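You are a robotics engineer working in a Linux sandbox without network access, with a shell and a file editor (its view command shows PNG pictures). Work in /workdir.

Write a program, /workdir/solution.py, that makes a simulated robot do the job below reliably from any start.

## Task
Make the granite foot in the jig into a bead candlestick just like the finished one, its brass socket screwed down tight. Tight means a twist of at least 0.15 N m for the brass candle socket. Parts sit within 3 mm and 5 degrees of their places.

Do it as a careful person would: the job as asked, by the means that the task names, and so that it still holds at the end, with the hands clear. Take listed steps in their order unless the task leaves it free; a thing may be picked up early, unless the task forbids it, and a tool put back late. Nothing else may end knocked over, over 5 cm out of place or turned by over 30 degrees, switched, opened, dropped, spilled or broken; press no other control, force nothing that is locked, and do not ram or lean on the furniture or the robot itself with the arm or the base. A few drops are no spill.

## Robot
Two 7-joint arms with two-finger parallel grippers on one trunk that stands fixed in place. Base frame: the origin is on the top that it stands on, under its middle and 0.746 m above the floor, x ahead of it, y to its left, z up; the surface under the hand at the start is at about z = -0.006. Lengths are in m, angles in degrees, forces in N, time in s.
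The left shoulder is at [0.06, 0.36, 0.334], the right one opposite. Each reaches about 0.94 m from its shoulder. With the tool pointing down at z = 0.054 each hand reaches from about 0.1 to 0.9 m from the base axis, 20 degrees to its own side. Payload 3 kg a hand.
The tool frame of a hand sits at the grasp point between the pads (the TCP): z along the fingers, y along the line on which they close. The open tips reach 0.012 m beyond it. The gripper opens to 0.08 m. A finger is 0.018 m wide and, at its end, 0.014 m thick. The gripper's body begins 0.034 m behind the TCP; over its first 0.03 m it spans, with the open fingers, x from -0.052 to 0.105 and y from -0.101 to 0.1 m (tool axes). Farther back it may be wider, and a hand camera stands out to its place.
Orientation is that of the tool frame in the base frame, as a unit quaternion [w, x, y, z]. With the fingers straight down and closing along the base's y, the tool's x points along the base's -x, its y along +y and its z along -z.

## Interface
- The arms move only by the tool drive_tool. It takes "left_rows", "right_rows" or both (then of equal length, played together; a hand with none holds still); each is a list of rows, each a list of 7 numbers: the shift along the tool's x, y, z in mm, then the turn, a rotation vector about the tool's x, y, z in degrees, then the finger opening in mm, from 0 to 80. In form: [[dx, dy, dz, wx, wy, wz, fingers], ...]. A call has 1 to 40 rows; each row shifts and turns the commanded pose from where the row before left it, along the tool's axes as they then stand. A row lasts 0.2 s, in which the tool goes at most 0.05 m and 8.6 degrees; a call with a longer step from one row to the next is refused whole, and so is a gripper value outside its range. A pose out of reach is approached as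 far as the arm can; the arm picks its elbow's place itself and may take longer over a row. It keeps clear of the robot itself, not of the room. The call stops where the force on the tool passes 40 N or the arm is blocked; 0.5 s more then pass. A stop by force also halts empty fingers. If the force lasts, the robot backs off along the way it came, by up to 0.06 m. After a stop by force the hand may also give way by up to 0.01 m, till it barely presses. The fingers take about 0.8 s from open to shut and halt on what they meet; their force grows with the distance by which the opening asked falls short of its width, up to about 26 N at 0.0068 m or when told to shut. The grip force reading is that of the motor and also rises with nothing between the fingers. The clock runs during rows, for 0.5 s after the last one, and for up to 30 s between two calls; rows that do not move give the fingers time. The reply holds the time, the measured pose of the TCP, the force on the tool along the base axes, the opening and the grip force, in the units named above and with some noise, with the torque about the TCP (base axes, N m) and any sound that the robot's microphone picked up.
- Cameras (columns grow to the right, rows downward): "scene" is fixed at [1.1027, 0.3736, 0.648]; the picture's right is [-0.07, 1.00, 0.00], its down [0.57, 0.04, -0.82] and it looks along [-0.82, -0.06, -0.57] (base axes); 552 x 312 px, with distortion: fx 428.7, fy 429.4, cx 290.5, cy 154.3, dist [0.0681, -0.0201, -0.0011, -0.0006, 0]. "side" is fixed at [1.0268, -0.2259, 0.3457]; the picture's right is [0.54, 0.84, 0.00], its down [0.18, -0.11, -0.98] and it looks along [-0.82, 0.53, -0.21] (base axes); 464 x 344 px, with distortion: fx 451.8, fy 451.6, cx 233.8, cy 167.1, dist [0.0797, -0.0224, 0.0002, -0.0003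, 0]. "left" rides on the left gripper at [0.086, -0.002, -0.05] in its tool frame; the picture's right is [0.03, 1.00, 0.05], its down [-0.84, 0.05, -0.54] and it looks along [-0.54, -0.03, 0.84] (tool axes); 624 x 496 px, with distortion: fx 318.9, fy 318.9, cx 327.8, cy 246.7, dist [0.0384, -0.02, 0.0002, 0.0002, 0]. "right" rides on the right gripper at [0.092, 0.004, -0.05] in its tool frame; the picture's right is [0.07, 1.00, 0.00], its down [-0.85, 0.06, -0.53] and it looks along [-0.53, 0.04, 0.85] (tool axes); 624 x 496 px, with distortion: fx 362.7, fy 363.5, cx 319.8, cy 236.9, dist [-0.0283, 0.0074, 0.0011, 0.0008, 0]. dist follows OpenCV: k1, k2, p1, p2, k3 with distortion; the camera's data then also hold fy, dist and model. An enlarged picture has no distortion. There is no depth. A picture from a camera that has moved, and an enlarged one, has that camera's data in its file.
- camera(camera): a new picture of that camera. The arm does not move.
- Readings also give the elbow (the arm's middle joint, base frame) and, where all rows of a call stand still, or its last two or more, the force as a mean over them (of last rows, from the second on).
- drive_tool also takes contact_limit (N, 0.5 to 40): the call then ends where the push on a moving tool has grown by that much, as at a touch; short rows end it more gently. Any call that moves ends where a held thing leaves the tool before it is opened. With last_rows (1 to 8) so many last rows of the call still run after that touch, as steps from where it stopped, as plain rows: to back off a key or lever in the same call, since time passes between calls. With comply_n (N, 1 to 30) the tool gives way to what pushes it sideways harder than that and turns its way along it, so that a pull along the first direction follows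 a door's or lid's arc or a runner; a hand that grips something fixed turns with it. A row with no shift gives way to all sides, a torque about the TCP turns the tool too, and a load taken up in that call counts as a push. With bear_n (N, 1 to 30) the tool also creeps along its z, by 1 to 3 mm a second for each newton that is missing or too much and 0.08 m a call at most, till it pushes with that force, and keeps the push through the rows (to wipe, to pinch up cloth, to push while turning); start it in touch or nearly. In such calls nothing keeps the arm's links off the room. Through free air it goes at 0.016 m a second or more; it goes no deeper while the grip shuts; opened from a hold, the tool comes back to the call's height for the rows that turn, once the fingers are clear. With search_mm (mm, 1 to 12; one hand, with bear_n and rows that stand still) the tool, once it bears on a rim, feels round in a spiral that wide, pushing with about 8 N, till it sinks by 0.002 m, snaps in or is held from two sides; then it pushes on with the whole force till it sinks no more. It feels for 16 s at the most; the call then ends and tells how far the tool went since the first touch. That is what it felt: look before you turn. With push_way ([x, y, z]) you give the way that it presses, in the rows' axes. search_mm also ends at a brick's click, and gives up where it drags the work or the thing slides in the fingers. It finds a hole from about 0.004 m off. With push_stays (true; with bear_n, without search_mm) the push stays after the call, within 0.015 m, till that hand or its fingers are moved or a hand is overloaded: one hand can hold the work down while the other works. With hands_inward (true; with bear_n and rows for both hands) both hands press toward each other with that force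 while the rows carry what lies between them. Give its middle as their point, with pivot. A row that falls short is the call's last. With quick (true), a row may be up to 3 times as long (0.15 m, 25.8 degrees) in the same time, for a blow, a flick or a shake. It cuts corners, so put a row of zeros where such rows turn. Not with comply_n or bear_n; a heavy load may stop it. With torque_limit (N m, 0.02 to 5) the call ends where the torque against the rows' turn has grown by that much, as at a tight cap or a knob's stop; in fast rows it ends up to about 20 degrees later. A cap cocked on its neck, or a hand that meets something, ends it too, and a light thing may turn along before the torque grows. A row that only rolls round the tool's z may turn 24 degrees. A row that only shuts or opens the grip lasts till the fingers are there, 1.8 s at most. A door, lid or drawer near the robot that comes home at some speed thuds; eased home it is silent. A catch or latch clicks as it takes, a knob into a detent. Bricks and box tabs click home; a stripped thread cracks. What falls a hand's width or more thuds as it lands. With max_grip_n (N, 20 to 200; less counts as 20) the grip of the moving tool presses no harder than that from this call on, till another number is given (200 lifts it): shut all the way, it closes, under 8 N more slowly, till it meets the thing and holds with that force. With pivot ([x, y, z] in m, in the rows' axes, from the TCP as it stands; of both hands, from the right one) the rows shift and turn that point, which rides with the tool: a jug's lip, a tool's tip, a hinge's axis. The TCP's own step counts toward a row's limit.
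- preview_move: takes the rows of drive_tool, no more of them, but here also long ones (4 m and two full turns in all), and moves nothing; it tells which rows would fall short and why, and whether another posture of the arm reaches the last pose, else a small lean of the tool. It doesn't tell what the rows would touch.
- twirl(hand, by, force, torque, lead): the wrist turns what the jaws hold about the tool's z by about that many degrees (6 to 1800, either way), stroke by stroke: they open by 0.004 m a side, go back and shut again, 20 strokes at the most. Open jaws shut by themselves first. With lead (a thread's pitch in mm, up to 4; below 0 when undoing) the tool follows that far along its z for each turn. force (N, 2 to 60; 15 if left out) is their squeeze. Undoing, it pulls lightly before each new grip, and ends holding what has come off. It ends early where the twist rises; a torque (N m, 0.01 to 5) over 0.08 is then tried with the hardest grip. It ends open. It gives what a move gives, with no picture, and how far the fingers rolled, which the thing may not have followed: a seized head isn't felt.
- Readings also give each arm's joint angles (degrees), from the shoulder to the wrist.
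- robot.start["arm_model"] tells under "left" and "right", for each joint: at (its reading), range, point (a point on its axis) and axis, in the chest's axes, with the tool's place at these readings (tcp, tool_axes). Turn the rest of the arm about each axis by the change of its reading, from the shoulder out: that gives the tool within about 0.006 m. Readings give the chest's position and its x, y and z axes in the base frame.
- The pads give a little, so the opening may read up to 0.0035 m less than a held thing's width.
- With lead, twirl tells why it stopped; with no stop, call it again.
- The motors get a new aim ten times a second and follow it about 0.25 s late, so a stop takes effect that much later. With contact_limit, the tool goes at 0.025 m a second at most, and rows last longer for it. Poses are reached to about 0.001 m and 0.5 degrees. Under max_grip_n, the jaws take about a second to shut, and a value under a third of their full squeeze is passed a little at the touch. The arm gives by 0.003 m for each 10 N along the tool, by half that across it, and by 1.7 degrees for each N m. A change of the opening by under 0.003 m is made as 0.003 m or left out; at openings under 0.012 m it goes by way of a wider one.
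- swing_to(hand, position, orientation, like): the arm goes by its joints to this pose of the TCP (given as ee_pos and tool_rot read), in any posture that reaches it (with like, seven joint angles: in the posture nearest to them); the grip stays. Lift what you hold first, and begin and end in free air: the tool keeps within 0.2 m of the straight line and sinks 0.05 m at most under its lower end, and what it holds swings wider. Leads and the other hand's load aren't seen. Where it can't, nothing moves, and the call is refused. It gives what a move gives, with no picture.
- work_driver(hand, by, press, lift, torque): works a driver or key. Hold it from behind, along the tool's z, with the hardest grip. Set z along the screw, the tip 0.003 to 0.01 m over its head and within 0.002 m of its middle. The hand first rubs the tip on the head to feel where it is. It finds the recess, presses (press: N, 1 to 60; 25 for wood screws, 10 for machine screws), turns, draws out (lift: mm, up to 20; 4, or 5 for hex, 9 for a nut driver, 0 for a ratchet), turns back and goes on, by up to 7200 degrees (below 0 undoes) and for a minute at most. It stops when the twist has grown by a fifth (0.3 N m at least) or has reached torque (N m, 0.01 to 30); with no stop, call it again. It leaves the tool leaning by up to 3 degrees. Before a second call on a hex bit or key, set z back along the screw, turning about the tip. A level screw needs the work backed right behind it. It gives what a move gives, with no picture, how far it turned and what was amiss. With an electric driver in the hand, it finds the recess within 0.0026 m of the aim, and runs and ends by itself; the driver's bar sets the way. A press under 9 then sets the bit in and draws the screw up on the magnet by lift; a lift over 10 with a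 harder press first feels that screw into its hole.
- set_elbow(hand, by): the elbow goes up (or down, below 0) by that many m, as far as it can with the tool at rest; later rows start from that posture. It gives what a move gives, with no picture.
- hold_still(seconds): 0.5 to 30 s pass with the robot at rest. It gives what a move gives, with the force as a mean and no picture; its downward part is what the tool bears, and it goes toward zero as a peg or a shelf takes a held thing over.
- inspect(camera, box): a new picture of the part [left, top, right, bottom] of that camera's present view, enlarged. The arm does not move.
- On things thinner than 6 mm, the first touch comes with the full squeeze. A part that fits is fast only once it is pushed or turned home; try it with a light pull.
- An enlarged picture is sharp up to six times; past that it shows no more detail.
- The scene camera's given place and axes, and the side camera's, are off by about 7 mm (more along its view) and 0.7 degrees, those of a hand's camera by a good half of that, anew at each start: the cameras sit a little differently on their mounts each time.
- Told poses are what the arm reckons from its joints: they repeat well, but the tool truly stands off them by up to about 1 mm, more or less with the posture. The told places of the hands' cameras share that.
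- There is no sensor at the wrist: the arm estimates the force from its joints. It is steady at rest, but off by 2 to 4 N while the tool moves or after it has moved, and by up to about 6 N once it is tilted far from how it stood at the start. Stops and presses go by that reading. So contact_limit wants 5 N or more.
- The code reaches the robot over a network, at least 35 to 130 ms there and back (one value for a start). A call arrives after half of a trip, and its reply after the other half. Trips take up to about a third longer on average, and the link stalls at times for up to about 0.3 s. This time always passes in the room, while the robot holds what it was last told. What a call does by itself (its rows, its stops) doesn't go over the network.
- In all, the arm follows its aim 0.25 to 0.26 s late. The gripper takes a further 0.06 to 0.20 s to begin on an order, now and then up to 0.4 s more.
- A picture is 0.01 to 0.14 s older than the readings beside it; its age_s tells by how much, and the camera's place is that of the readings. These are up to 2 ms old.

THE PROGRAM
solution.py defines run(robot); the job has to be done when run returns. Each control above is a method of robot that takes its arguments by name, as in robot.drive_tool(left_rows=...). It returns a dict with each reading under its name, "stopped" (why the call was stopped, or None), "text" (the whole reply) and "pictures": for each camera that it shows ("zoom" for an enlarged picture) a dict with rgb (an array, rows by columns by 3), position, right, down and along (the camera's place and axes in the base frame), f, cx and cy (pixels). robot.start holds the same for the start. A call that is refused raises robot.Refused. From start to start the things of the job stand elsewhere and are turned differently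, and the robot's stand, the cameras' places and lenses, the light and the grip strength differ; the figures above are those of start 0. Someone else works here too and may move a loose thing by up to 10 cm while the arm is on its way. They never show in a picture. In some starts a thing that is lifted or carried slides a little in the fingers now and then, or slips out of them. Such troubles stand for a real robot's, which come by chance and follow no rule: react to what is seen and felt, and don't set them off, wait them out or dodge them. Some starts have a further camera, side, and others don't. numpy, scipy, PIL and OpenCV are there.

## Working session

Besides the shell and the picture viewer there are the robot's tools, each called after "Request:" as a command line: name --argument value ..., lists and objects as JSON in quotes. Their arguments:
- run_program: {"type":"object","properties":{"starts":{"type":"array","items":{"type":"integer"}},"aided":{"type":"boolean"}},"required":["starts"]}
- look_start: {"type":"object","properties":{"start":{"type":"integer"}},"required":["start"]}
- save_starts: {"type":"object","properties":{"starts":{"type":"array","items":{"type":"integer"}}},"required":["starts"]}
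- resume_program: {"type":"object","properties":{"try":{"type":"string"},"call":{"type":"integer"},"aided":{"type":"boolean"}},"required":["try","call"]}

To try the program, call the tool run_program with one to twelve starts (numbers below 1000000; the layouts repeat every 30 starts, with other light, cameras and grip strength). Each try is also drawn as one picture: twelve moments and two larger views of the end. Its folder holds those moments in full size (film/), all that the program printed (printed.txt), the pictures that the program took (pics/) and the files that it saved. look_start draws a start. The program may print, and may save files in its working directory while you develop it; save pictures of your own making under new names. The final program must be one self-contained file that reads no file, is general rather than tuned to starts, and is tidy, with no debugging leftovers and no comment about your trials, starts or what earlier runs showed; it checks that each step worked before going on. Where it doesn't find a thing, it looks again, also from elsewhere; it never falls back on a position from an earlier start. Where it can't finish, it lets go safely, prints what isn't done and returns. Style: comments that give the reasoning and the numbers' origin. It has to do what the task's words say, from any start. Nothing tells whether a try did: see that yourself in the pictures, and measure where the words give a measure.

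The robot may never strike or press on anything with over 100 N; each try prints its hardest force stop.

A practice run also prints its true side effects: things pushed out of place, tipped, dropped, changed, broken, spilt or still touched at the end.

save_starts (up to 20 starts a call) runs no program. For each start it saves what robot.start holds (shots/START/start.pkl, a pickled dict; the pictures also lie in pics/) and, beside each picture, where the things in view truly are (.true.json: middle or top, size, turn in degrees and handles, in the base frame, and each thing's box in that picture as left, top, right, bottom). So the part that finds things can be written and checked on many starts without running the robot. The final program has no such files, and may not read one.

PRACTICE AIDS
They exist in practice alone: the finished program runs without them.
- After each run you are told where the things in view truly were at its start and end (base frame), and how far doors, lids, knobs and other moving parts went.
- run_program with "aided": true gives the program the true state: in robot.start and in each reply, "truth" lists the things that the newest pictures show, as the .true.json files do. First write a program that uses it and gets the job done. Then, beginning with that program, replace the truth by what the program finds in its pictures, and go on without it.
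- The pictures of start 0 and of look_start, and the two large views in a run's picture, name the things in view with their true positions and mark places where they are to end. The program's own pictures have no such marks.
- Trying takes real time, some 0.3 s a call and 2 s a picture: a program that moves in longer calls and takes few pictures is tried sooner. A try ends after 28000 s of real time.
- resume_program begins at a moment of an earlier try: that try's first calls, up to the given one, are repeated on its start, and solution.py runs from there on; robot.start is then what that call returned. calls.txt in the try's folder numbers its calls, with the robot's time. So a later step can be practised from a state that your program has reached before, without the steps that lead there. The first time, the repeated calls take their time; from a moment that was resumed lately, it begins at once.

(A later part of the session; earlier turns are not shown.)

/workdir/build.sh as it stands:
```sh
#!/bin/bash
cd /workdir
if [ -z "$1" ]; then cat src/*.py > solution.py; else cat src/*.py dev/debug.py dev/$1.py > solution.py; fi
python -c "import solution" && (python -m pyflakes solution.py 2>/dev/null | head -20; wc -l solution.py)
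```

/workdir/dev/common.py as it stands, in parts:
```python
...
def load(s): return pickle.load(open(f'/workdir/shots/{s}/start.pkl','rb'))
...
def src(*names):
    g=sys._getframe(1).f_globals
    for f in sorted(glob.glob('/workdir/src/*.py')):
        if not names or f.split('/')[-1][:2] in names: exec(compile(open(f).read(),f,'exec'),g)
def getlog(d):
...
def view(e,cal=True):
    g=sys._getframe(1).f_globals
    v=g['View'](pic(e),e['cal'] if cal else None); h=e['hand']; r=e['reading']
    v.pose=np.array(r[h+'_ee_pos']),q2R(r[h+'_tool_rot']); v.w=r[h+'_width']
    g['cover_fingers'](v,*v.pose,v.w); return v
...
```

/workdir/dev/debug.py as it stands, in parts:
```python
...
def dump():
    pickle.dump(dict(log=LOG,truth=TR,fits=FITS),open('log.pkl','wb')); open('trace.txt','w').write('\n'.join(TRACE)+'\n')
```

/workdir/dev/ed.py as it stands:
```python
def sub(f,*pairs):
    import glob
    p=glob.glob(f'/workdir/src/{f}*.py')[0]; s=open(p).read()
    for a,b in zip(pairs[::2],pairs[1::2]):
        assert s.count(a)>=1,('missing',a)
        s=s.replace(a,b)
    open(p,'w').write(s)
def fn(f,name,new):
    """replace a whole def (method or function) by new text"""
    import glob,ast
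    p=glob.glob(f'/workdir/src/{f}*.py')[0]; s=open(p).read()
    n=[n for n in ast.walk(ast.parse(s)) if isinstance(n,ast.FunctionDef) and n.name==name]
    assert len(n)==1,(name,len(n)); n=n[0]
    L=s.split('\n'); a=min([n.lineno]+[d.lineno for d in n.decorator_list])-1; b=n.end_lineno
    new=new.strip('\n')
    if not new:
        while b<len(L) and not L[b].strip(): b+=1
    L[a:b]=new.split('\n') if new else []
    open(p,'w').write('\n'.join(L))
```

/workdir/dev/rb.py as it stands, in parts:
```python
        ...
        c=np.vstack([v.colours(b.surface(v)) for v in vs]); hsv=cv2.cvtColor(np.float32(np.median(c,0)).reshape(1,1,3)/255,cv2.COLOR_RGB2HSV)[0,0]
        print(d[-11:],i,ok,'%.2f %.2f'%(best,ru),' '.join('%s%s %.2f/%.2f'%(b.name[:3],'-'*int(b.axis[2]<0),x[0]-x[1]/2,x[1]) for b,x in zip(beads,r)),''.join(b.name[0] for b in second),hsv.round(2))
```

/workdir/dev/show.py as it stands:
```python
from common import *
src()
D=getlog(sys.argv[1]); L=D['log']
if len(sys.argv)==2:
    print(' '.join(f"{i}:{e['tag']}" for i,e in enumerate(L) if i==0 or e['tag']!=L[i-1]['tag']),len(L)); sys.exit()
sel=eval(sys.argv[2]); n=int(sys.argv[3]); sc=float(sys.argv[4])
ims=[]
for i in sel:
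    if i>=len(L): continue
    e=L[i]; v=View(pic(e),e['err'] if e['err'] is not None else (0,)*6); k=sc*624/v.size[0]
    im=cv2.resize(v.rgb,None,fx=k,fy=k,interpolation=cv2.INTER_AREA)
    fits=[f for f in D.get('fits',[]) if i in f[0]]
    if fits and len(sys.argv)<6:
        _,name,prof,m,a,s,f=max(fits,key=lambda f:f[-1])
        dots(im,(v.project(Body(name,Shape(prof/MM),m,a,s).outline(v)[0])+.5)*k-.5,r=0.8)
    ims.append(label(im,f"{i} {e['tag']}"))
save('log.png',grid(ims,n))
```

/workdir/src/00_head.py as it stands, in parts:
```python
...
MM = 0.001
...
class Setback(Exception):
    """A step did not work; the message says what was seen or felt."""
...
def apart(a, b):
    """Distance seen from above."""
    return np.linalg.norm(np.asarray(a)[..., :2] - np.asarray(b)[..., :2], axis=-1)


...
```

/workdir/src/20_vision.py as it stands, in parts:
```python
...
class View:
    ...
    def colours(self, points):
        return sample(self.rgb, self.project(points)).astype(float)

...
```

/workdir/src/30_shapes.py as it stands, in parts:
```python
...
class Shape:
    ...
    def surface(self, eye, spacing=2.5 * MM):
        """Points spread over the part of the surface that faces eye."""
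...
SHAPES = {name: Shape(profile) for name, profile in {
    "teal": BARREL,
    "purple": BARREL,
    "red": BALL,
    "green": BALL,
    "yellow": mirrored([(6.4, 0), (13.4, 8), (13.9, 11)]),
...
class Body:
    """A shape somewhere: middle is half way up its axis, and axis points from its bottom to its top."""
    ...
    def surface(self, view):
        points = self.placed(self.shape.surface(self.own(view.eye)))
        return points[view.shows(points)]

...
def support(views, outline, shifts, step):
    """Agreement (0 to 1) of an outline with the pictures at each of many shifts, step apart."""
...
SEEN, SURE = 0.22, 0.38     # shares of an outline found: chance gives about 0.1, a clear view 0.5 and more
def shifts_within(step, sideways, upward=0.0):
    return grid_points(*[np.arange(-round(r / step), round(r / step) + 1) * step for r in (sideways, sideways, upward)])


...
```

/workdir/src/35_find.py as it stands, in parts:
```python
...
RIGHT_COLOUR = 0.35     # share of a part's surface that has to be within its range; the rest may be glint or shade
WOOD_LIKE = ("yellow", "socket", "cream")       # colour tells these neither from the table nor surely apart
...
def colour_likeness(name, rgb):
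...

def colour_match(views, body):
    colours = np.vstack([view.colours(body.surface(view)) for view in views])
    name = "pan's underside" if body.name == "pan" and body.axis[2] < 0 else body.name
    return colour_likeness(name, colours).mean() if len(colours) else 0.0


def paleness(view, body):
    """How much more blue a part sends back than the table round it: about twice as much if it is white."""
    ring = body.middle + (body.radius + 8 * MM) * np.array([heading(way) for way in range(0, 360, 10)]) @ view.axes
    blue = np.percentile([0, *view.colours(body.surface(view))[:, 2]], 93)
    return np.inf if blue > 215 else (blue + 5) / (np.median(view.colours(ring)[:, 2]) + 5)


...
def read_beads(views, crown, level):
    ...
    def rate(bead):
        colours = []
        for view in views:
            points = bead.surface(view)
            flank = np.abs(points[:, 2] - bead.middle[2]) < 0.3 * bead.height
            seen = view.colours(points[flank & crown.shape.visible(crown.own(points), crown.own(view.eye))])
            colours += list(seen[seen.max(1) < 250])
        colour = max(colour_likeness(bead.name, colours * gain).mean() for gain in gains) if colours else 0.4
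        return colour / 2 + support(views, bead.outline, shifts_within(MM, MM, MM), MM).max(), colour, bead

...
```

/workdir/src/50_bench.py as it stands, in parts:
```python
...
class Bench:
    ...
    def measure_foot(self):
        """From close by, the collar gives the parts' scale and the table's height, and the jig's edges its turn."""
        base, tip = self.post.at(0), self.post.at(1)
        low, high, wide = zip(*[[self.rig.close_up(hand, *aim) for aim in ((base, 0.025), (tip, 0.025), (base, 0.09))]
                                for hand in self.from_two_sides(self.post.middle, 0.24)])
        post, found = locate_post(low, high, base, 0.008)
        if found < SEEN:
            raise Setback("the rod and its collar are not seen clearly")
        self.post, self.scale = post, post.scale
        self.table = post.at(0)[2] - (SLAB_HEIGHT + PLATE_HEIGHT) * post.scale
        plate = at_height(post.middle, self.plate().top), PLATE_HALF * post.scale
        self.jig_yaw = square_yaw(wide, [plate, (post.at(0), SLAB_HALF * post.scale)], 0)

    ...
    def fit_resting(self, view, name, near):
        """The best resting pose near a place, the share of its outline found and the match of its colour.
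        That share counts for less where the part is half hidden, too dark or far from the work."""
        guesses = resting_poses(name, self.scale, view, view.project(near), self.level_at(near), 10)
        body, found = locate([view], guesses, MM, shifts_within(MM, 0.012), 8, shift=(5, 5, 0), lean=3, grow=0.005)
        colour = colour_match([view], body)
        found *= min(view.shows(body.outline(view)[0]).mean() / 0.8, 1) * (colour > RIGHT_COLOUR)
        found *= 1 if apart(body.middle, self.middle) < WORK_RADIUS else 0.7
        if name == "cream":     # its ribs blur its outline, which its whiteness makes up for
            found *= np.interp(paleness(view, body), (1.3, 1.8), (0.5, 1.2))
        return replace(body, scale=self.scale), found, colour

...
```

```bash
cd /workdir/dev && grep "^655/187\|^674/193\|^586/148\|^593/159" ../runs/050_start101/trace.txt | awk '/colour/ {print} /fit/ {if ($6>0.3) print $1,$6,$7}' | cut -c1-100 | uniq; python show.py 050_start101 "[147,158,179,186,192,198]" 3 0.5 x
```

```text
586/148 0.44 yellow
586/148 0.35 yellow
586/148 0.36 yellow
586/148 0.35 yellow
586/148    colour yellow 0.55
586/148    colour socket 0.63
586/148 0.31 cream
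586/148 0.32 cream
586/148 0.33 cream
586/148    colour cream 0.80
593/159 0.43 yellow
593/159 0.35 yellow
593/159 0.32 yellow
593/159 0.31 yellow
593/159    colour yellow 0.53
593/159    colour socket 0.64
593/159 0.33 cream
593/159 0.32 cream
593/159    colour cream 0.94
655/187 0.57 yellow
655/187    colour yellow 0.53
655/187    colour socket 0.62
655/187 0.40 cream
655/187 0.42 cream
655/187 0.43 cream
655/187 0.41 cream
655/187 0.36 cream
655/187 0.40 cream
655/187    colour cream 0.86
674/193 0.51 yellow
674/193    colour yellow 0.50
674/193    colour socket 0.64
674/193 0.39 cream
674/193 0.40 cream
674/193 0.38 cream
674/193 0.40 cream
674/193 0.32 cream
674/193 0.34 cream
674/193 0.38 cream
674/193    colour cream 0.91
```

View /workdir/view/log.png

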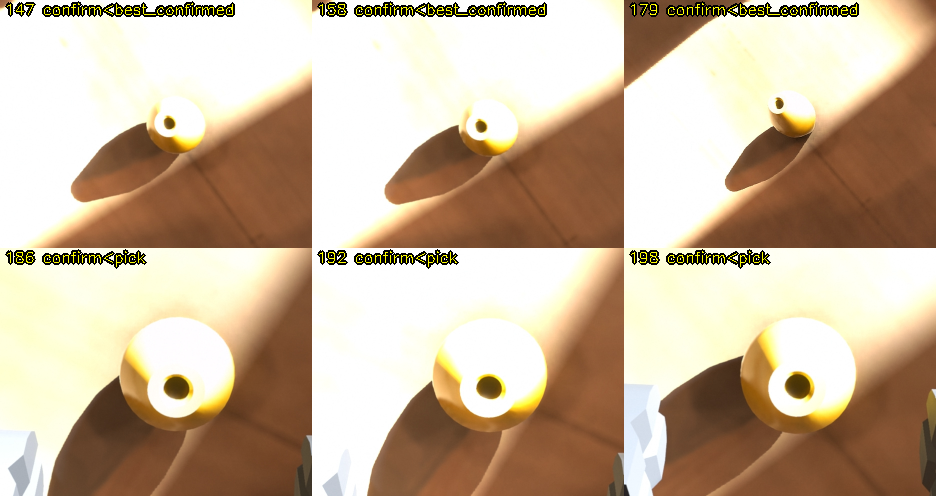

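```bash
cd /workdir/dev && cat > conf.py <<'E'
from common import *
src()
import glob,os,pickle
out=[]
for d in sorted(glob.glob('/workdir/runs/0*_start*')):
    r=os.path.basename(d)
    if int(r[:3]) not in (29,32,34,44,50): continue
    D=getlog(r); L=D['log']; by={}
    for f in D['fits']:
        if len(f[0])==1 and f[1] in WOOD_LIKE and L[f[0][0]]['tag'].startswith('confirm'):
            k=by.setdefault(f[0][0],{})
            if f[1] not in k or f[-1]>k[f[1]][-1]: k[f[1]]=f
    for i,k in by.items():
        top=max(k.values(),key=lambda f:f[-1]); T=L[i]['truth']
        true=[n for n in WOOD_LIKE if n in T and apart(T[n]['centre'],top[3])<0.012]
        if not true: continue
        v=view(L[i]); e=dict(run=r,i=i,true=true[0],h={})
        for n,f in k.items():
            b=Body(n,SHAPES[n],f[3],f[4],f[5]); e['h'][n]=dict(found=f[-1],rgb=v.colours(b.surface(v)),pale=paleness(v,b),mid=f[3],sc=f[5])
        out.append(e)
pickle.dump(out,open('conf.pkl','wb')); print(len(out))
E
python conf.py; cat > t.py <<'E'
from common import *
src()
import pickle
E=pickle.load(open('conf.pkl','rb'))
def sat(rgb): return 1-rgb.min(1)/(rgb.max(1)+1)
for n in WOOD_LIKE:
    R=[e['h'][n]['rgb'] for e in E if e['true']==n and n in e['h'] and e['h'][n]['found']>0.25 and len(e['h'][n]['rgb'])>5]
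    burnt=np.array([(r.max(1)>250).mean() for r in R])
    print(n,len(R),'burnt>0.4:',(burnt>0.4).sum())
    for lab,sel in (('shade',burnt<0.4),('sun',burnt>=0.4)):
        for m in ('yellow','cream'):
            a=[colour_likeness(m,r).mean() for r,s in zip(R,sel) if s]
            b=[np.average(colour_likeness(m,r),weights=np.where(r.max(1)>250,0.1,1)) for r,s in zip(R,sel) if s]
            if a: print('  ',lab,'as',m,'old',np.percentile(a,[0,5,50,95,100]).round(2),'new',np.percentile(b,[0,5,50,95,100]).round(2))
E
python t.py
```

```text
734
yellow 221 burnt>0.4: 32
   shade as yellow old [0.07 0.75 0.99 1.   1.  ] new [0.07 0.76 0.99 1.   1.  ]
   shade as cream old [0.   0.   0.03 0.39 0.93] new [0.   0.   0.02 0.35 0.93]
   sun as yellow old [0.5  0.53 0.68 0.86 0.93] new [0.7  0.72 0.93 0.97 0.99]
   sun as cream old [0.19 0.29 0.59 0.84 0.9 ] new [0.05 0.06 0.22 0.58 0.71]
socket 260 burnt>0.4: 0
   shade as yellow old [0.   0.44 0.85 0.98 1.  ] new [0.   0.45 0.87 0.99 1.  ]
   shade as cream old [0.   0.01 0.07 0.16 0.42] new [0.   0.   0.04 0.12 0.42]
cream 189 burnt>0.4: 16
   shade as yellow old [0.   0.   0.   0.08 0.21] new [0.   0.   0.   0.06 0.21]
   shade as cream old [0.79 0.98 1.   1.   1.  ] new [0.79 0.98 1.   1.   1.  ]
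   sun as yellow old [0.   0.01 0.1  0.24 0.3 ] new [0.   0.01 0.04 0.11 0.11]
   sun as cream old [0.98 0.99 1.   1.   1.  ] new [0.96 0.98 1.   1.   1.  ]
```

```bash
cd /workdir/dev && cat > e.py <<'E'
from ed import *
fn('35','colour_match','''
def colour_match(views, body):
    """Share of a part's surface that has its colour. Overexposed places count for little."""
    colours = np.vstack([view.colours(body.surface(view)) for view in views])
    name = "pan's underside" if body.name == "pan" and body.axis[2] < 0 else body.name
    weights = np.where(colours.max(1) > 250, 0.1, 1)
    return np.average(colour_likeness(name, colours), weights=weights) if len(colours) else 0.0
''')
sub('50','''        colour = colour_match([view], body)
        found *= min''','''        colour = colour_match([view], body)
        if name == "cream":     # its ribs blur its outline; to make up for that, it has to be white nearly all over
            found, colour = found * np.interp(paleness(view, body), (1.3, 1.8), (0.5, 1.2)), colour ** 3
        found *= min''','''        if name == "cream":     # its ribs blur its outline, which its whiteness makes up for
            found *= np.interp(paleness(view, body), (1.3, 1.8), (0.5, 1.2))
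''','')
sub('35','''        return colour / 2 + support(views, bead.outline, shifts_within(MM, MM, MM), MM).max(), colour, bead''',
'''        outline = support(views, bead.outline, shifts_within(MM, 2 * MM, 2 * MM), MM).max()
        return outline + np.log(colour + 0.1) / 3, colour, bead''')
E
PYTHONPATH=. python e.py; sed -i 's|x\[0\]-x\[1\]/2|x[0]-np.log(x[1]+.1)/3|' rb.py; cat > t.py <<'E'
from common import *
src()
import glob,os
R={}
for d in sorted(glob.glob('/workdir/runs/0*_start*')):
    r=os.path.basename(d)
    if int(r[:3]) not in (29,32,34,44,50): continue
    D=getlog(r); L=D['log']; by={}
    for f in D['fits']:
        i=f[0][0]
        if L[i]['tag'].startswith('look_at_held') and (i not in by or f[-1]>by[i][-1]): by[i]=f
    for i,f in by.items():
        if f[-1]>SEEN: R.setdefault(f[1],[]).append((colour_match([view(L[i])],Body(f[1],SHAPES[f[1]],f[3],f[4],f[5])),f[-1]))
for n,a in R.items(): print(n,len(a),np.sort(np.array(a)[:,0])[:4].round(2),np.sort(np.array(a)[:,1])[:4].round(2))
E
export OMP_NUM_THREADS=1; python t.py;  ( (python rb.py "050_*"; python rb.py "03[24]_*") > o1.txt 2>&1 & (python rb.py "044_*"; python rb.py "02[59]_*") > o2.txt 2>&1; wait); grep -h "BAD\|start80\|start106" o1.txt o2.txt | cut -c1-150; cat o1.txt o2.txt | awk '{print $4-$5}' | sort -n | head -8 | tr '\n' ' '; cat o1.txt o2.txt | awk '{print $6,$8,$10,$12,$14}' | sort | uniq -c
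```

```text
teal 59 [0.73 0.8  0.8  0.8 ] [0.41 0.43 0.5  0.54]
cream 59 [0.94 0.98 0.98 0.98] [0.5  0.51 0.51 0.53]
red 61 [0.9  0.9  0.91 0.92] [0.4  0.44 0.5  0.54]
yellow 56 [0.32 0.6  0.67 0.71] [0.48 0.54 0.56 0.57]
blue 55 [0.48 0.8  0.81 0.82] [0.54 0.54 0.56 0.57]
pan 57 [0.76 0.94 0.95 0.95] [0.52 0.56 0.79 0.79]
socket 72 [0.46 0.61 0.64 0.67] [0.39 0.39 0.4  0.42]
032_start80 44 ok  0.35 0.24 tea 0.30/0.99 cre 0.21/0.98 red 0.39/0.99 yel 0.38/0.94 blu 0.35/1.00 tcpyb [27.51  0.53  0.94]
032_start80 46 ok  0.41 0.29 tea 0.31/0.99 cre 0.31/0.94 red 0.50/1.00 yel 0.52/0.95 blu 0.31/0.99 tcryp [7.96 0.61 0.94]
032_start80 157 ok  0.39 0.29 tea 0.32/0.99 cre 0.24/0.98 red 0.55/1.00 yel 0.44/0.87 blu 0.29/0.97 tcryp [28.22  0.73  0.59]
032_start80 161 ok  0.40 0.31 tea 0.30/1.00 cre 0.27/0.97 red 0.57/1.00 yel 0.47/0.82 blu 0.32/0.96 tcryp [28.2   0.75  0.57]
032_start80 165 ok  0.37 0.27 tea 0.33/0.98 cre 0.22/0.98 red 0.49/1.00 yel 0.40/0.80 blu 0.34/0.97 tcryp [27.4   0.72  0.6 ]
032_start80 169 ok  0.40 0.30 tea 0.33/0.99 cre 0.24/0.97 red 0.59/1.00 yel 0.43/0.85 blu 0.32/0.97 tcryp [28.78  0.73  0.59]
032_start80 173 ok  0.40 0.29 tea 0.33/0.99 cre 0.23/0.97 red 0.58/1.00 yel 0.44/0.83 blu 0.32/0.97 tcryp [28.89  0.74  0.57]
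034_start80 44 ok  0.28 0.19 tea 0.25/0.96 cre 0.18/0.99 red 0.37/0.95 yel 0.35/0.50 blu 0.35/1.00 tcpyb [29.38  0.54  0.87]
034_start80 46 ok  0.29 0.15 tea 0.26/0.97 cre 0.18/0.97 red 0.40/0.97 yel 0.38/0.44 blu 0.33/1.00 tcpyb [39.82  0.46  0.94]
034_start80 169 ok  0.40 0.29 tea 0.29/0.98 cre 0.23/0.97 red 0.58/1.00 yel 0.42/0.94 blu 0.34/1.00 tcryp [28.6   0.74  0.57]
44_start106 44 ok  0.33 0.18 tea 0.26/0.97 cre 0.26/0.95 red 0.39/0.99 yel 0.28/0.86 blu 0.37/0.98 tcryp [30.42  0.58  0.98]
44_start106 138 ok  0.49 0.38 tea 0.42/0.97 cre 0.24/1.00 red 0.64/0.89 yel 0.52/0.82 blu 0.57/0.93 tcryp [30.66  0.76  0.58]
44_start106 140 ok  0.37 0.25 tea 0.34/0.94 cre 0.20/1.00 red 0.49/0.90 yel 0.36/0.72 blu 0.50/0.92 tcpyb [34.59  0.69  0.63]
44_start106 142 ok  0.28 0.17 tea 0.25/0.95 cre 0.17/0.99 red 0.43/0.94 yel 0.24/0.67 blu 0.32/0.92 tcryp [32.48  0.7   0.61]
0.05 0.09 0.09 0.1 0.1 0.1 0.1 0.1     144 tea cre red yel blu
```

```bash
cd /workdir/dev && cat > e.py <<'E'
from ed import *
sub('60','''        if found < SEEN:
            raise Setback(f"the {body.name} part is not seen clearly in the hand")''','''        if found < SEEN or colour_match([view], seen) < RIGHT_COLOUR / 2:
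            raise Setback(f"the {body.name} part is not seen clearly in the hand")''')
E
PYTHONPATH=. python e.py; cd ..; ./build.sh full; awk 'length>120' src/*.py; df -h . | tail -1; du -sh runs
```

```text
2291 solution.py
/dev/vda        252G   13G   69G  16% /
12G	runs
```

Request:
run_program --starts '[119,120,121,122,123,124,125,126,127,128,129,132]' --aided true

```text
start 119: the program ran to its end; ended at 809 s after 399 calls; force stops 0; side effects: none; picture: runs/051_start119/film.png
truly, at the start (base frame, m): teal clay bead middle [0.438, 0.063, 0.005], turned -47.0 degrees; cream clay bead middle [0.124, -0.002, 0.003], turned 90.0 degrees; red clay bead middle [0.154, 0.221, 0.007], turned 134.0 degrees; yellow clay bead middle [0.286, 0.191, 0.003], turned 72.0 degrees; blue clay bead middle [0.404, 0.023, 0.003], turned 75.0 degrees; enamel drip pan middle [0.338, -0.157, -0.002], turned 19.0 degrees; brass candle socket middle [0.143, -0.129, 0.007], turned 169.0 degrees; letter y block middle [0.674, 0.393, 0.004], turned 62.0 degrees; letter o block middle [0.593, 0.479, 0.005], turned 47.0 degrees; letter e block middle [0.752, 0.352, 0.004], turned 31.0 degrees; letter h block middle [0.695, 0.47, 0.004], turned 37.0 degrees; letter s block middle [0.64, 0.543, 0.008], turned -137.0 degrees; letter d block middle [0.788, 0.417, 0.004], turned 34.0 degrees; letter d block middle [0.695, 0.572, 0.004], turned -138.0 degrees; letter d block middle [0.59, 0.617, 0.004], turned 60.0 degrees; granite foot middle [0.251, 0.031, 0.077], turned 42.0 degrees
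truly, at the end (base frame, m): teal clay bead middle [0.251, 0.031, 0.039], turned -110.0 degrees; cream clay bead middle [0.25, 0.03, 0.061], turned 93.0 degrees; red clay bead middle [0.25, 0.031, 0.085], turned 138.0 degrees; yellow clay bead middle [0.25, 0.031, 0.11], turned -11.0 degrees; blue clay bead middle [0.25, 0.031, 0.131], turned 27.0 degrees; enamel drip pan middle [0.25, 0.031, 0.147], turned -15.0 degrees; brass candle socket middle [0.251, 0.031, 0.162], turned -122.0 degrees
The candlestick is built and its socket is tight.
real 1785 cpu 185 808/146

start 120: the program ran to its end; ended at 902 s after 482 calls; force stops 0; side effects: none; picture: runs/051_start120/film.png
truly, at the start (base frame, m): teal clay bead middle [0.192, 0.188, 0.008], turned 170.0 degrees; cream clay bead middle [0.317, 0.585, 0.004], turned 0.0 degrees; red clay bead middle [0.42, 0.464, 0.009], turned 79.0 degrees; yellow clay bead middle [0.409, 0.684, 0.006], turned 34.0 degrees; blue clay bead middle [0.455, 0.231, 0.006], turned 123.0 degrees; enamel drip pan middle [0.39, 0.615, 0.0], turned 54.0 degrees; brass candle socket middle [0.376, 0.386, 0.009], turned 82.0 degrees; finished candlestick middle [0.55, 0.485, 0.085], turned -102.0 degrees; granite foot middle [0.29, 0.421, 0.082], turned -91.0 degrees; letter d block middle [0.475, -0.205, 0.006], turned -100.0 degrees; letter y block middle [0.308, -0.134, 0.006], turned -91.0 degrees; sample sign middle [0.559, 0.644, 0.015], turned -76.0 degrees; green clay bead middle [0.22, 0.556, 0.009], turned -110.0 degrees; purple clay bead middle [0.253, 0.708, 0.008], turned -86.0 degrees
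truly, at the end (base frame, m): teal clay bead middle [0.29, 0.422, 0.043], turned 171.0 degrees; cream clay bead middle [0.29, 0.422, 0.066], turned -63.0 degrees; red clay bead middle [0.291, 0.422, 0.09], turned -14.0 degrees; yellow clay bead middle [0.291, 0.422, 0.116], turned 31.0 degrees; blue clay bead middle [0.291, 0.422, 0.138], turned 144.0 degrees; enamel drip pan middle [0.291, 0.422, 0.155], turned 40.0 degrees; brass candle socket middle [0.29, 0.421, 0.171], turned 79.0 degrees
Setback: the hand touched something on its way down to the socket part.
Setback: the right hand fell short of its aim.
The candlestick is built and its socket is tight.
real 1878 cpu 197 901/153

start 121: the program ran to its end; ended at 945 s after 501 calls; force stops 0; side effects: none; picture: runs/051_start121/film.png
truly, at the start (base frame, m): teal clay bead middle [0.391, 0.459, 0.007], turned -63.0 degrees; cream clay bead middle [0.493, 0.277, 0.004], turned 41.0 degrees; red clay bead middle [0.372, 0.29, 0.008], turned 174.0 degrees; yellow clay bead middle [0.342, 0.749, 0.005], turned -111.0 degrees; blue clay bead middle [0.299, 0.208, 0.005], turned 7.0 degrees; enamel drip pan middle [0.426, 0.592, 0.0], turned -23.0 degrees; brass candle socket middle [0.197, 0.288, 0.008], turned -73.0 degrees; letter o block middle [0.403, -0.139, 0.016], turned -78.0 degrees; finished candlestick middle [0.585, 0.478, 0.081], turned -68.0 degrees; letter d block middle [0.446, -0.233, 0.007], turned -77.0 degrees; sample sign middle [0.515, 0.658, 0.014], turned -128.0 degrees; granite foot middle [0.268, 0.405, 0.078], turned -92.0 degrees; letter y block middle [0.273, -0.127, 0.007], turned -104.0 degrees; green clay bead middle [0.175, 0.549, 0.008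], turned -52.0 degrees; purple clay bead middle [0.227, 0.714, 0.007], turned -80.0 degrees
truly, at the end (base frame, m): teal clay bead middle [0.269, 0.406, 0.04], turned -91.0 degrees; cream clay bead middle [0.269, 0.405, 0.062], turned 52.0 degrees; red clay bead middle [0.269, 0.405, 0.086], turned -157.0 degrees; yellow clay bead middle [0.269, 0.405, 0.11], turned -26.0 degrees; blue clay bead middle [0.269, 0.405, 0.132], turned 52.0 degrees; enamel drip pan middle [0.269, 0.405, 0.147], turned -121.0 degrees; brass candle socket middle [0.268, 0.405, 0.163], turned 166.0 degrees
Setback: the right hand fell short of its aim.
The candlestick is built and its socket is tight.
real 2043 cpu 204 945/152

start 122: the program ran to its end; ended at 774 s after 396 calls; force stops 0; side effects: none; picture: runs/051_start122/film.png
truly, at the start (base frame, m): teal clay bead middle [0.12, -0.167, 0.013], turned 72.0 degrees; cream clay bead middle [0.111, 0.001, 0.01], turned -92.0 degrees; red clay bead middle [0.123, -0.056, 0.015], turned 139.0 degrees; yellow clay bead middle [0.327, -0.139, 0.011], turned 143.0 degrees; blue clay bead middle [0.155, 0.147, 0.011], turned -7.0 degrees; enamel drip pan middle [0.378, 0.129, 0.005], turned 158.0 degrees; brass candle socket middle [0.209, -0.098, 0.015], turned 51.0 degrees; green clay bead middle [0.411, -0.01, 0.015], turned 139.0 degrees; purple clay bead middle [0.423, -0.12, 0.013], turned -165.0 degrees; swift leaflet middle [0.505, -0.595, 0.122], turned 50.0 degrees; sample sign middle [0.224, -0.366, 0.019], turned 132.0 degrees
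truly, at the end (base frame, m): teal clay bead middle [0.219, 0.027, 0.05], turned 34.0 degrees; cream clay bead middle [0.219, 0.027, 0.074], turned -88.0 degrees; red clay bead middle [0.219, 0.027, 0.099], turned -163.0 degrees; yellow clay bead middle [0.219, 0.027, 0.126], turned 162.0 degrees; blue clay bead middle [0.219, 0.027, 0.149], turned -17.0 degrees; enamel drip pan middle [0.219, 0.027, 0.166], turned 132.0 degrees; brass candle socket middle [0.219, 0.027, 0.183], turned 99.0 degrees
The candlestick is built and its socket is tight.
real 1666 cpu 173 773/137

start 123: the program ran to its end; ended at 846 s after 428 calls; force stops 0; side effects: none; picture: runs/051_start123/film.png
truly, at the start (base frame, m): teal clay bead middle [0.232, -0.205, 0.008], turned -136.0 degrees; cream clay bead middle [0.375, -0.387, 0.005], turned -88.0 degrees; red clay bead middle [0.164, -0.233, 0.01], turned 174.0 degrees; yellow clay bead middle [0.189, -0.087, 0.006], turned -2.0 degrees; blue clay bead middle [0.29, -0.394, 0.006], turned 116.0 degrees; enamel drip pan middle [0.493, -0.236, 0.001], turned 29.0 degrees; brass candle socket middle [0.375, -0.18, 0.01], turned 132.0 degrees; finished candlestick middle [0.389, -0.535, 0.083], turned 161.0 degrees; sample sign middle [0.281, -0.57, 0.014], turned 117.0 degrees; purple clay bead middle [0.546, -0.484, 0.008], turned 106.0 degrees; green clay bead middle [0.463, -0.306, 0.01], turned 86.0 degrees; granite foot middle [0.325, -0.268, 0.081], turned 136.0 degrees; swift leaflet middle [0.589, -0.882, 0.121], turned 38.0 degrees
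truly, at the end (base frame, m): teal clay bead middle [0.325, -0.267, 0.043], turned 177.0 degrees; cream clay bead middle [0.325, -0.268, 0.065], turned -88.0 degrees; red clay bead middle [0.325, -0.267, 0.089], turned -172.0 degrees; yellow clay bead middle [0.325, -0.268, 0.114], turned -71.0 degrees; blue clay bead middle [0.325, -0.268, 0.136], turned 91.0 degrees; enamel drip pan middle [0.325, -0.268, 0.152], turned 4.0 degrees; brass candle socket middle [0.325, -0.268, 0.168], turned -125.0 degrees
The pan part slipped out of the fingers.
The candlestick is built and its socket is tight.
real 1824 cpu 238 846/161

start 124: the program ran to its end; ended at 932 s after 444 calls; force stops 0; side effects: none; picture: runs/051_start124/film.png
truly, at the start (base frame, m): teal clay bead middle [0.193, -0.091, 0.004], turned 70.0 degrees; cream clay bead middle [0.047, -0.078, 0.002], turned 180.0 degrees; red clay bead middle [0.243, -0.054, 0.006], turned 99.0 degrees; yellow clay bead middle [0.222, 0.048, 0.003], turned -118.0 degrees; blue clay bead middle [0.068, 0.199, 0.002], turned -21.0 degrees; enamel drip pan middle [-0.076, -0.122, -0.003], turned 123.0 degrees; brass candle socket middle [0.06, 0.075, 0.006], turned 72.0 degrees; letter e block middle [0.578, 0.346, 0.003], turned 51.0 degrees; letter y block middle [0.525, 0.399, 0.003], turned 44.0 degrees; letter o block middle [0.468, 0.465, 0.003], turned 45.0 degrees; letter h block middle [0.575, 0.447, 0.003], turned 39.0 degrees; letter s block middle [0.522, 0.501, 0.007], turned -137.0 degrees; letter d block middle [0.67, 0.361, 0.004], turned 33.0 degrees; letter a block middle [0.645, 0.502, 0.004], turned 40.0 degrees; letter d block middle [0.451, 0.59, 0.004],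 turned 39.0 degrees; letter d block middle [0.581, 0.579, 0.004], turned -110.0 degrees
truly, at the end (base frame, m): teal clay bead middle [0.147, -0.008, 0.039], turned 67.0 degrees; cream clay bead middle [0.147, -0.008, 0.062], turned 174.0 degrees; red clay bead middle [0.147, -0.008, 0.086], turned 88.0 degrees; yellow clay bead middle [0.147, -0.008, 0.111], turned 169.0 degrees; blue clay bead middle [0.147, -0.008, 0.133], turned 30.0 degrees; enamel drip pan middle [0.147, -0.008, 0.149], turned 77.0 degrees; brass candle socket middle [0.147, -0.009, 0.165], turned 37.0 degrees
Setback: the fingers shut to 0 mm, which is not the cream part's width.
The candlestick is built and its socket is tight.
real 1990 cpu 274 931/153

start 125: the program ran to its end; ended at 838 s after 428 calls; force stops 0; side effects: none; picture: runs/051_start125/film.png
truly, at the start (base frame, m): teal clay bead middle [0.339, -0.428, 0.006], turned 91.0 degrees; cream clay bead middle [0.318, -0.337, 0.003], turned 48.0 degrees; red clay bead middle [0.604, -0.156, 0.008], turned 114.0 degrees; yellow clay bead middle [0.234, -0.289, 0.004], turned 27.0 degrees; blue clay bead middle [0.221, -0.191, 0.004], turned -14.0 degrees; enamel drip pan middle [0.432, -0.056, -0.001], turned 94.0 degrees; brass candle socket middle [0.266, -0.174, 0.007], turned 141.0 degrees; finished candlestick middle [0.492, -0.491, 0.083], turned 180.0 degrees; sample sign middle [0.399, -0.536, 0.011], turned 126.0 degrees; granite foot middle [0.401, -0.248, 0.08], turned 142.0 degrees; green clay bead middle [0.549, -0.318, 0.008], turned 148.0 degrees; purple clay bead middle [0.655, -0.391, 0.006], turned 125.0 degrees
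truly, at the end (base frame, m): teal clay bead middle [0.401, -0.248, 0.041], turned 108.0 degrees; cream clay bead middle [0.402, -0.248, 0.064], turned 126.0 degrees; red clay bead middle [0.402, -0.248, 0.088], turned 128.0 degrees; yellow clay bead middle [0.401, -0.248, 0.113], turned 63.0 degrees; blue clay bead middle [0.401, -0.248, 0.135], turned 30.0 degrees; enamel drip pan middle [0.401, -0.248, 0.151], turned 168.0 degrees; brass candle socket middle [0.401, -0.248, 0.167], turned -171.0 degrees
The teal part slipped out of the fingers.
The candlestick is built and its socket is tight.
real 1794 cpu 193 838/151

start 126: the program ran to its end; ended at 874 s after 448 calls; force stops 0; side effects: none; picture: runs/051_start126/film.png
truly, at the start (base frame, m): teal clay bead middle [0.361, 0.251, 0.003], turned 38.0 degrees; cream clay bead middle [0.306, -0.253, 0.001], turned -27.0 degrees; red clay bead middle [0.34, 0.082, 0.005], turned -59.0 degrees; yellow clay bead middle [0.338, -0.093, 0.002], turned -80.0 degrees; blue clay bead middle [0.271, -0.198, 0.002], turned 89.0 degrees; enamel drip pan middle [0.094, -0.066, -0.004], turned -102.0 degrees; brass candle socket middle [0.279, 0.076, 0.005], turned -122.0 degrees; swift leaflet middle [0.562, 0.534, 0.134], turned 174.0 degrees; finished candlestick middle [0.54, -0.068, 0.085], turned -111.0 degrees; sample sign middle [0.526, 0.144, 0.01], turned -61.0 degrees; purple clay bead middle [0.262, 0.286, 0.003], turned -94.0 degrees
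truly, at the end (base frame, m): teal clay bead middle [0.231, -0.048, 0.036], turned 15.0 degrees; cream clay bead middle [0.231, -0.048, 0.057], turned -83.0 degrees; red clay bead middle [0.231, -0.048, 0.08], turned -63.0 degrees; yellow clay bead middle [0.231, -0.047, 0.104], turned -72.0 degrees; blue clay bead middle [0.231, -0.047, 0.124], turned 81.0 degrees; enamel drip pan middle [0.231, -0.047, 0.14], turned -101.0 degrees; brass candle socket middle [0.231, -0.047, 0.155], turned -33.0 degrees
Setback: the pan part stopped 0.9 mm past the rod's tip.
Setback: the pan part stopped 0.2 mm past the rod's tip.
Setback: the pan part is not seen clearly in the hand.
Setback: the pan part is not seen clearly in the hand.
Setback: the pan part is not seen clearly in the hand.
The candlestick is built and its socket is tight.
real 1823 cpu 210 874/158

start 127: the program ran to its end; ended at 803 s after 404 calls; force stops 0; side effects: none; picture: runs/051_start127/film.png
truly, at the start (base frame, m): teal clay bead middle [0.293, 0.085, 0.004], turned -38.0 degrees; cream clay bead middle [0.156, 0.103, 0.001], turned -21.0 degrees; red clay bead middle [0.474, -0.134, 0.005], turned -127.0 degrees; yellow clay bead middle [0.473, 0.077, 0.002], turned -8.0 degrees; blue clay bead middle [0.409, -0.18, 0.002], turned 76.0 degrees; enamel drip pan middle [0.318, 0.204, -0.004], turned 122.0 degrees; brass candle socket middle [0.115, -0.106, 0.005], turned 21.0 degrees; sample sign middle [0.571, 0.211, 0.011], turned -46.0 degrees; finished candlestick middle [0.558, -0.048, 0.085], turned -77.0 degrees; granite foot middle [0.283, -0.047, 0.08], turned -87.0 degrees
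truly, at the end (base frame, m): teal clay bead middle [0.283, -0.048, 0.04], turned -11.0 degrees; cream clay bead middle [0.283, -0.048, 0.063], turned -104.0 degrees; red clay bead middle [0.282, -0.048, 0.089], turned -50.0 degrees; yellow clay bead middle [0.283, -0.048, 0.115], turned -58.0 degrees; blue clay bead middle [0.283, -0.047, 0.137], turned 30.0 degrees; enamel drip pan middle [0.282, -0.047, 0.154], turned 120.0 degrees; brass candle socket middle [0.282, -0.047, 0.171], turned 26.0 degrees
The candlestick is built and its socket is tight.
real 1692 cpu 187 803/144

start 128: the program ran to its end; ended at 862 s after 433 calls; force stops 0; side effects: none; picture: runs/051_start128/film.png
truly, at the start (base frame, m): teal clay bead middle [0.116, -0.237, 0.005], turned -2.0 degrees; cream clay bead middle [0.343, -0.219, 0.002], turned 137.0 degrees; red clay bead middle [0.25, -0.207, 0.007], turned 116.0 degrees; yellow clay bead middle [0.451, -0.276, 0.003], turned 120.0 degrees; blue clay bead middle [0.322, 0.037, 0.003], turned 82.0 degrees; enamel drip pan middle [0.177, 0.195, -0.002], turned 20.0 degrees; brass candle socket middle [0.304, -0.189, 0.006], turned 67.0 degrees; finished candlestick middle [0.516, -0.041, 0.085], turned -56.0 degrees; letter o block middle [0.369, -0.622, 0.009], turned 45.0 degrees; sample sign middle [0.569, 0.149, 0.012], turned -102.0 degrees; letter y block middle [0.265, -0.64, 0.003], turned -93.0 degrees; letter s block middle [0.337, -0.713, 0.012], turned -94.0 degrees; letter d block middle [0.454, -0.724, 0.003], turned -140.0 degrees; letter e block middle [0.192, -0.595, 0.004], turned -75.0 degrees; granite foot middle [0.266, -0.084, 0.08], turned -93.0 degrees; letter h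 block middle [0.262, -0.709, 0.003], turned -98.0 degrees
truly, at the end (base frame, m): teal clay bead middle [0.267, -0.085, 0.041], turned -17.0 degrees; cream clay bead middle [0.267, -0.085, 0.064], turned 154.0 degrees; red clay bead middle [0.267, -0.084, 0.089], turned -135.0 degrees; yellow clay bead middle [0.266, -0.085, 0.115], turned -166.0 degrees; blue clay bead middle [0.266, -0.084, 0.137], turned 50.0 degrees; enamel drip pan middle [0.266, -0.084, 0.154], turned 73.0 degrees; brass candle socket middle [0.266, -0.084, 0.17], turned -116.0 degrees
The candlestick is built and its socket is tight.
real 1842 cpu 187 862/144

start 129: the program ran to its end; ended at 766 s after 389 calls; force stops 0; side effects: none; picture: runs/051_start129/film.png
truly, at the start (base frame, m): teal clay bead middle [0.318, -0.02, 0.005], turned -50.0 degrees; cream clay bead middle [0.474, -0.078, 0.003], turned 25.0 degrees; red clay bead middle [0.254, -0.182, 0.007], turned -44.0 degrees; yellow clay bead middle [0.519, -0.348, 0.004], turned -18.0 degrees; blue clay bead middle [0.454, -0.315, 0.004], turned -63.0 degrees; enamel drip pan middle [0.319, -0.237, -0.002], turned -6.0 degrees; brass candle socket middle [0.581, -0.066, 0.007], turned 169.0 degrees; sample sign middle [0.431, -0.566, 0.012], turned 121.0 degrees; purple clay bead middle [0.627, -0.369, 0.005], turned -169.0 degrees; green clay bead middle [0.52, -0.282, 0.007], turned 178.0 degrees; finished candlestick middle [0.213, -0.418, 0.09], turned 117.0 degrees; granite foot middle [0.407, -0.179, 0.076], turned 141.0 degrees
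truly, at the end (base frame, m): teal clay bead middle [0.407, -0.179, 0.039], turned 64.0 degrees; cream clay bead middle [0.407, -0.179, 0.061], turned 13.0 degrees; red clay bead middle [0.407, -0.179, 0.084], turned -58.0 degrees; yellow clay bead middle [0.407, -0.179, 0.108], turned 26.0 degrees; blue clay bead middle [0.407, -0.179, 0.129], turned -21.0 degrees; enamel drip pan middle [0.406, -0.18, 0.144], turned -15.0 degrees; brass candle socket middle [0.406, -0.179, 0.16], turned -126.0 degrees
The candlestick is built and its socket is tight.
real 1549 cpu 161 765/138

start 132: the program ran to its end; ended at 874 s after 425 calls; force stops 0; side effects: none; picture: runs/051_start132/film.png
truly, at the start (base frame, m): teal clay bead middle [0.341, 0.045, 0.007], turned -133.0 degrees; cream clay bead middle [0.203, 0.344, 0.004], turned 139.0 degrees; red clay bead middle [0.312, 0.238, 0.009], turned -95.0 degrees; yellow clay bead middle [0.325, 0.379, 0.005], turned 146.0 degrees; blue clay bead middle [0.252, 0.015, 0.005], turned -168.0 degrees; enamel drip pan middle [0.482, 0.29, 0.0], turned -2.0 degrees; brass candle socket middle [0.352, 0.139, 0.009], turned 47.0 degrees; finished candlestick middle [0.468, 0.04, 0.094], turned -109.0 degrees; purple clay bead middle [0.442, 0.404, 0.007], turned -100.0 degrees; sample sign middle [0.534, 0.233, 0.012], turned -150.0 degrees; swift leaflet middle [0.819, 0.45, 0.134], turned 144.0 degrees; green clay bead middle [0.267, 0.338, 0.009], turned -107.0 degrees; granite foot middle [0.194, 0.175, 0.082], turned -134.0 degrees
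truly, at the end (base frame, m): teal clay bead middle [0.194, 0.175, 0.043], turned -85.0 degrees; cream clay bead middle [0.194, 0.175, 0.066], turned 164.0 degrees; red clay bead middle [0.194, 0.175, 0.091], turned -30.0 degrees; yellow clay bead middle [0.194, 0.175, 0.117], turned -132.0 degrees; blue clay bead middle [0.194, 0.175, 0.139], turned 138.0 degrees; enamel drip pan middle [0.194, 0.175, 0.156], turned 115.0 degrees; brass candle socket middle [0.194, 0.175, 0.172], turned -47.0 degrees
The pan part slipped out of the fingers.
The candlestick is built and its socket is tight.
real 1855 cpu 196 874/146
```

```bash
cd /workdir && ls && cat build.sh && wc -l src/*.py && ls dev | head -50
```

```text
build.sh
dev
pics
runs
shots
solution.py
src
start0
view
#!/bin/bash
cd /workdir
if [ -z "$1" ]; then cat src/*.py > solution.py; else cat src/*.py dev/debug.py dev/$1.py > solution.py; fi
python -c "import solution" && (python -m pyflakes solution.py 2>/dev/null | head -20; wc -l solution.py)
    78 src/00_head.py
   313 src/10_arm.py
   196 src/20_vision.py
   228 src/30_shapes.py
   199 src/35_find.py
   311 src/40_rig.py
   365 src/50_bench.py
   513 src/60_job.py
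  2203 total
cal.py
collect1.py
collect2.py
common.py
conf.pkl
conf.py
cream.pkl
cream.py
debug.py
ds.py
ds2.py
ds3.py
ds4.py
e.py
ed.py
exp_askew.py
exp_own.py
exp_pan.py
extra.json
fake.py
full.py
goals.pkl
hard.py
hds.pkl
hds.py
hds2.py
hds2_0.pkl
hds2_1.pkl
hds3.py
hds4.py
held.py
kin0.py
lib0.py
masttest.py
mc.py
moved.py
o1.txt
o2.txt
pad2.py
padfit.py
pads.pkl
prof.py
rb.py
res.py
resume.cfg
resume.py
rrt.py
screwtest.py
searchtest.py
show.py
```

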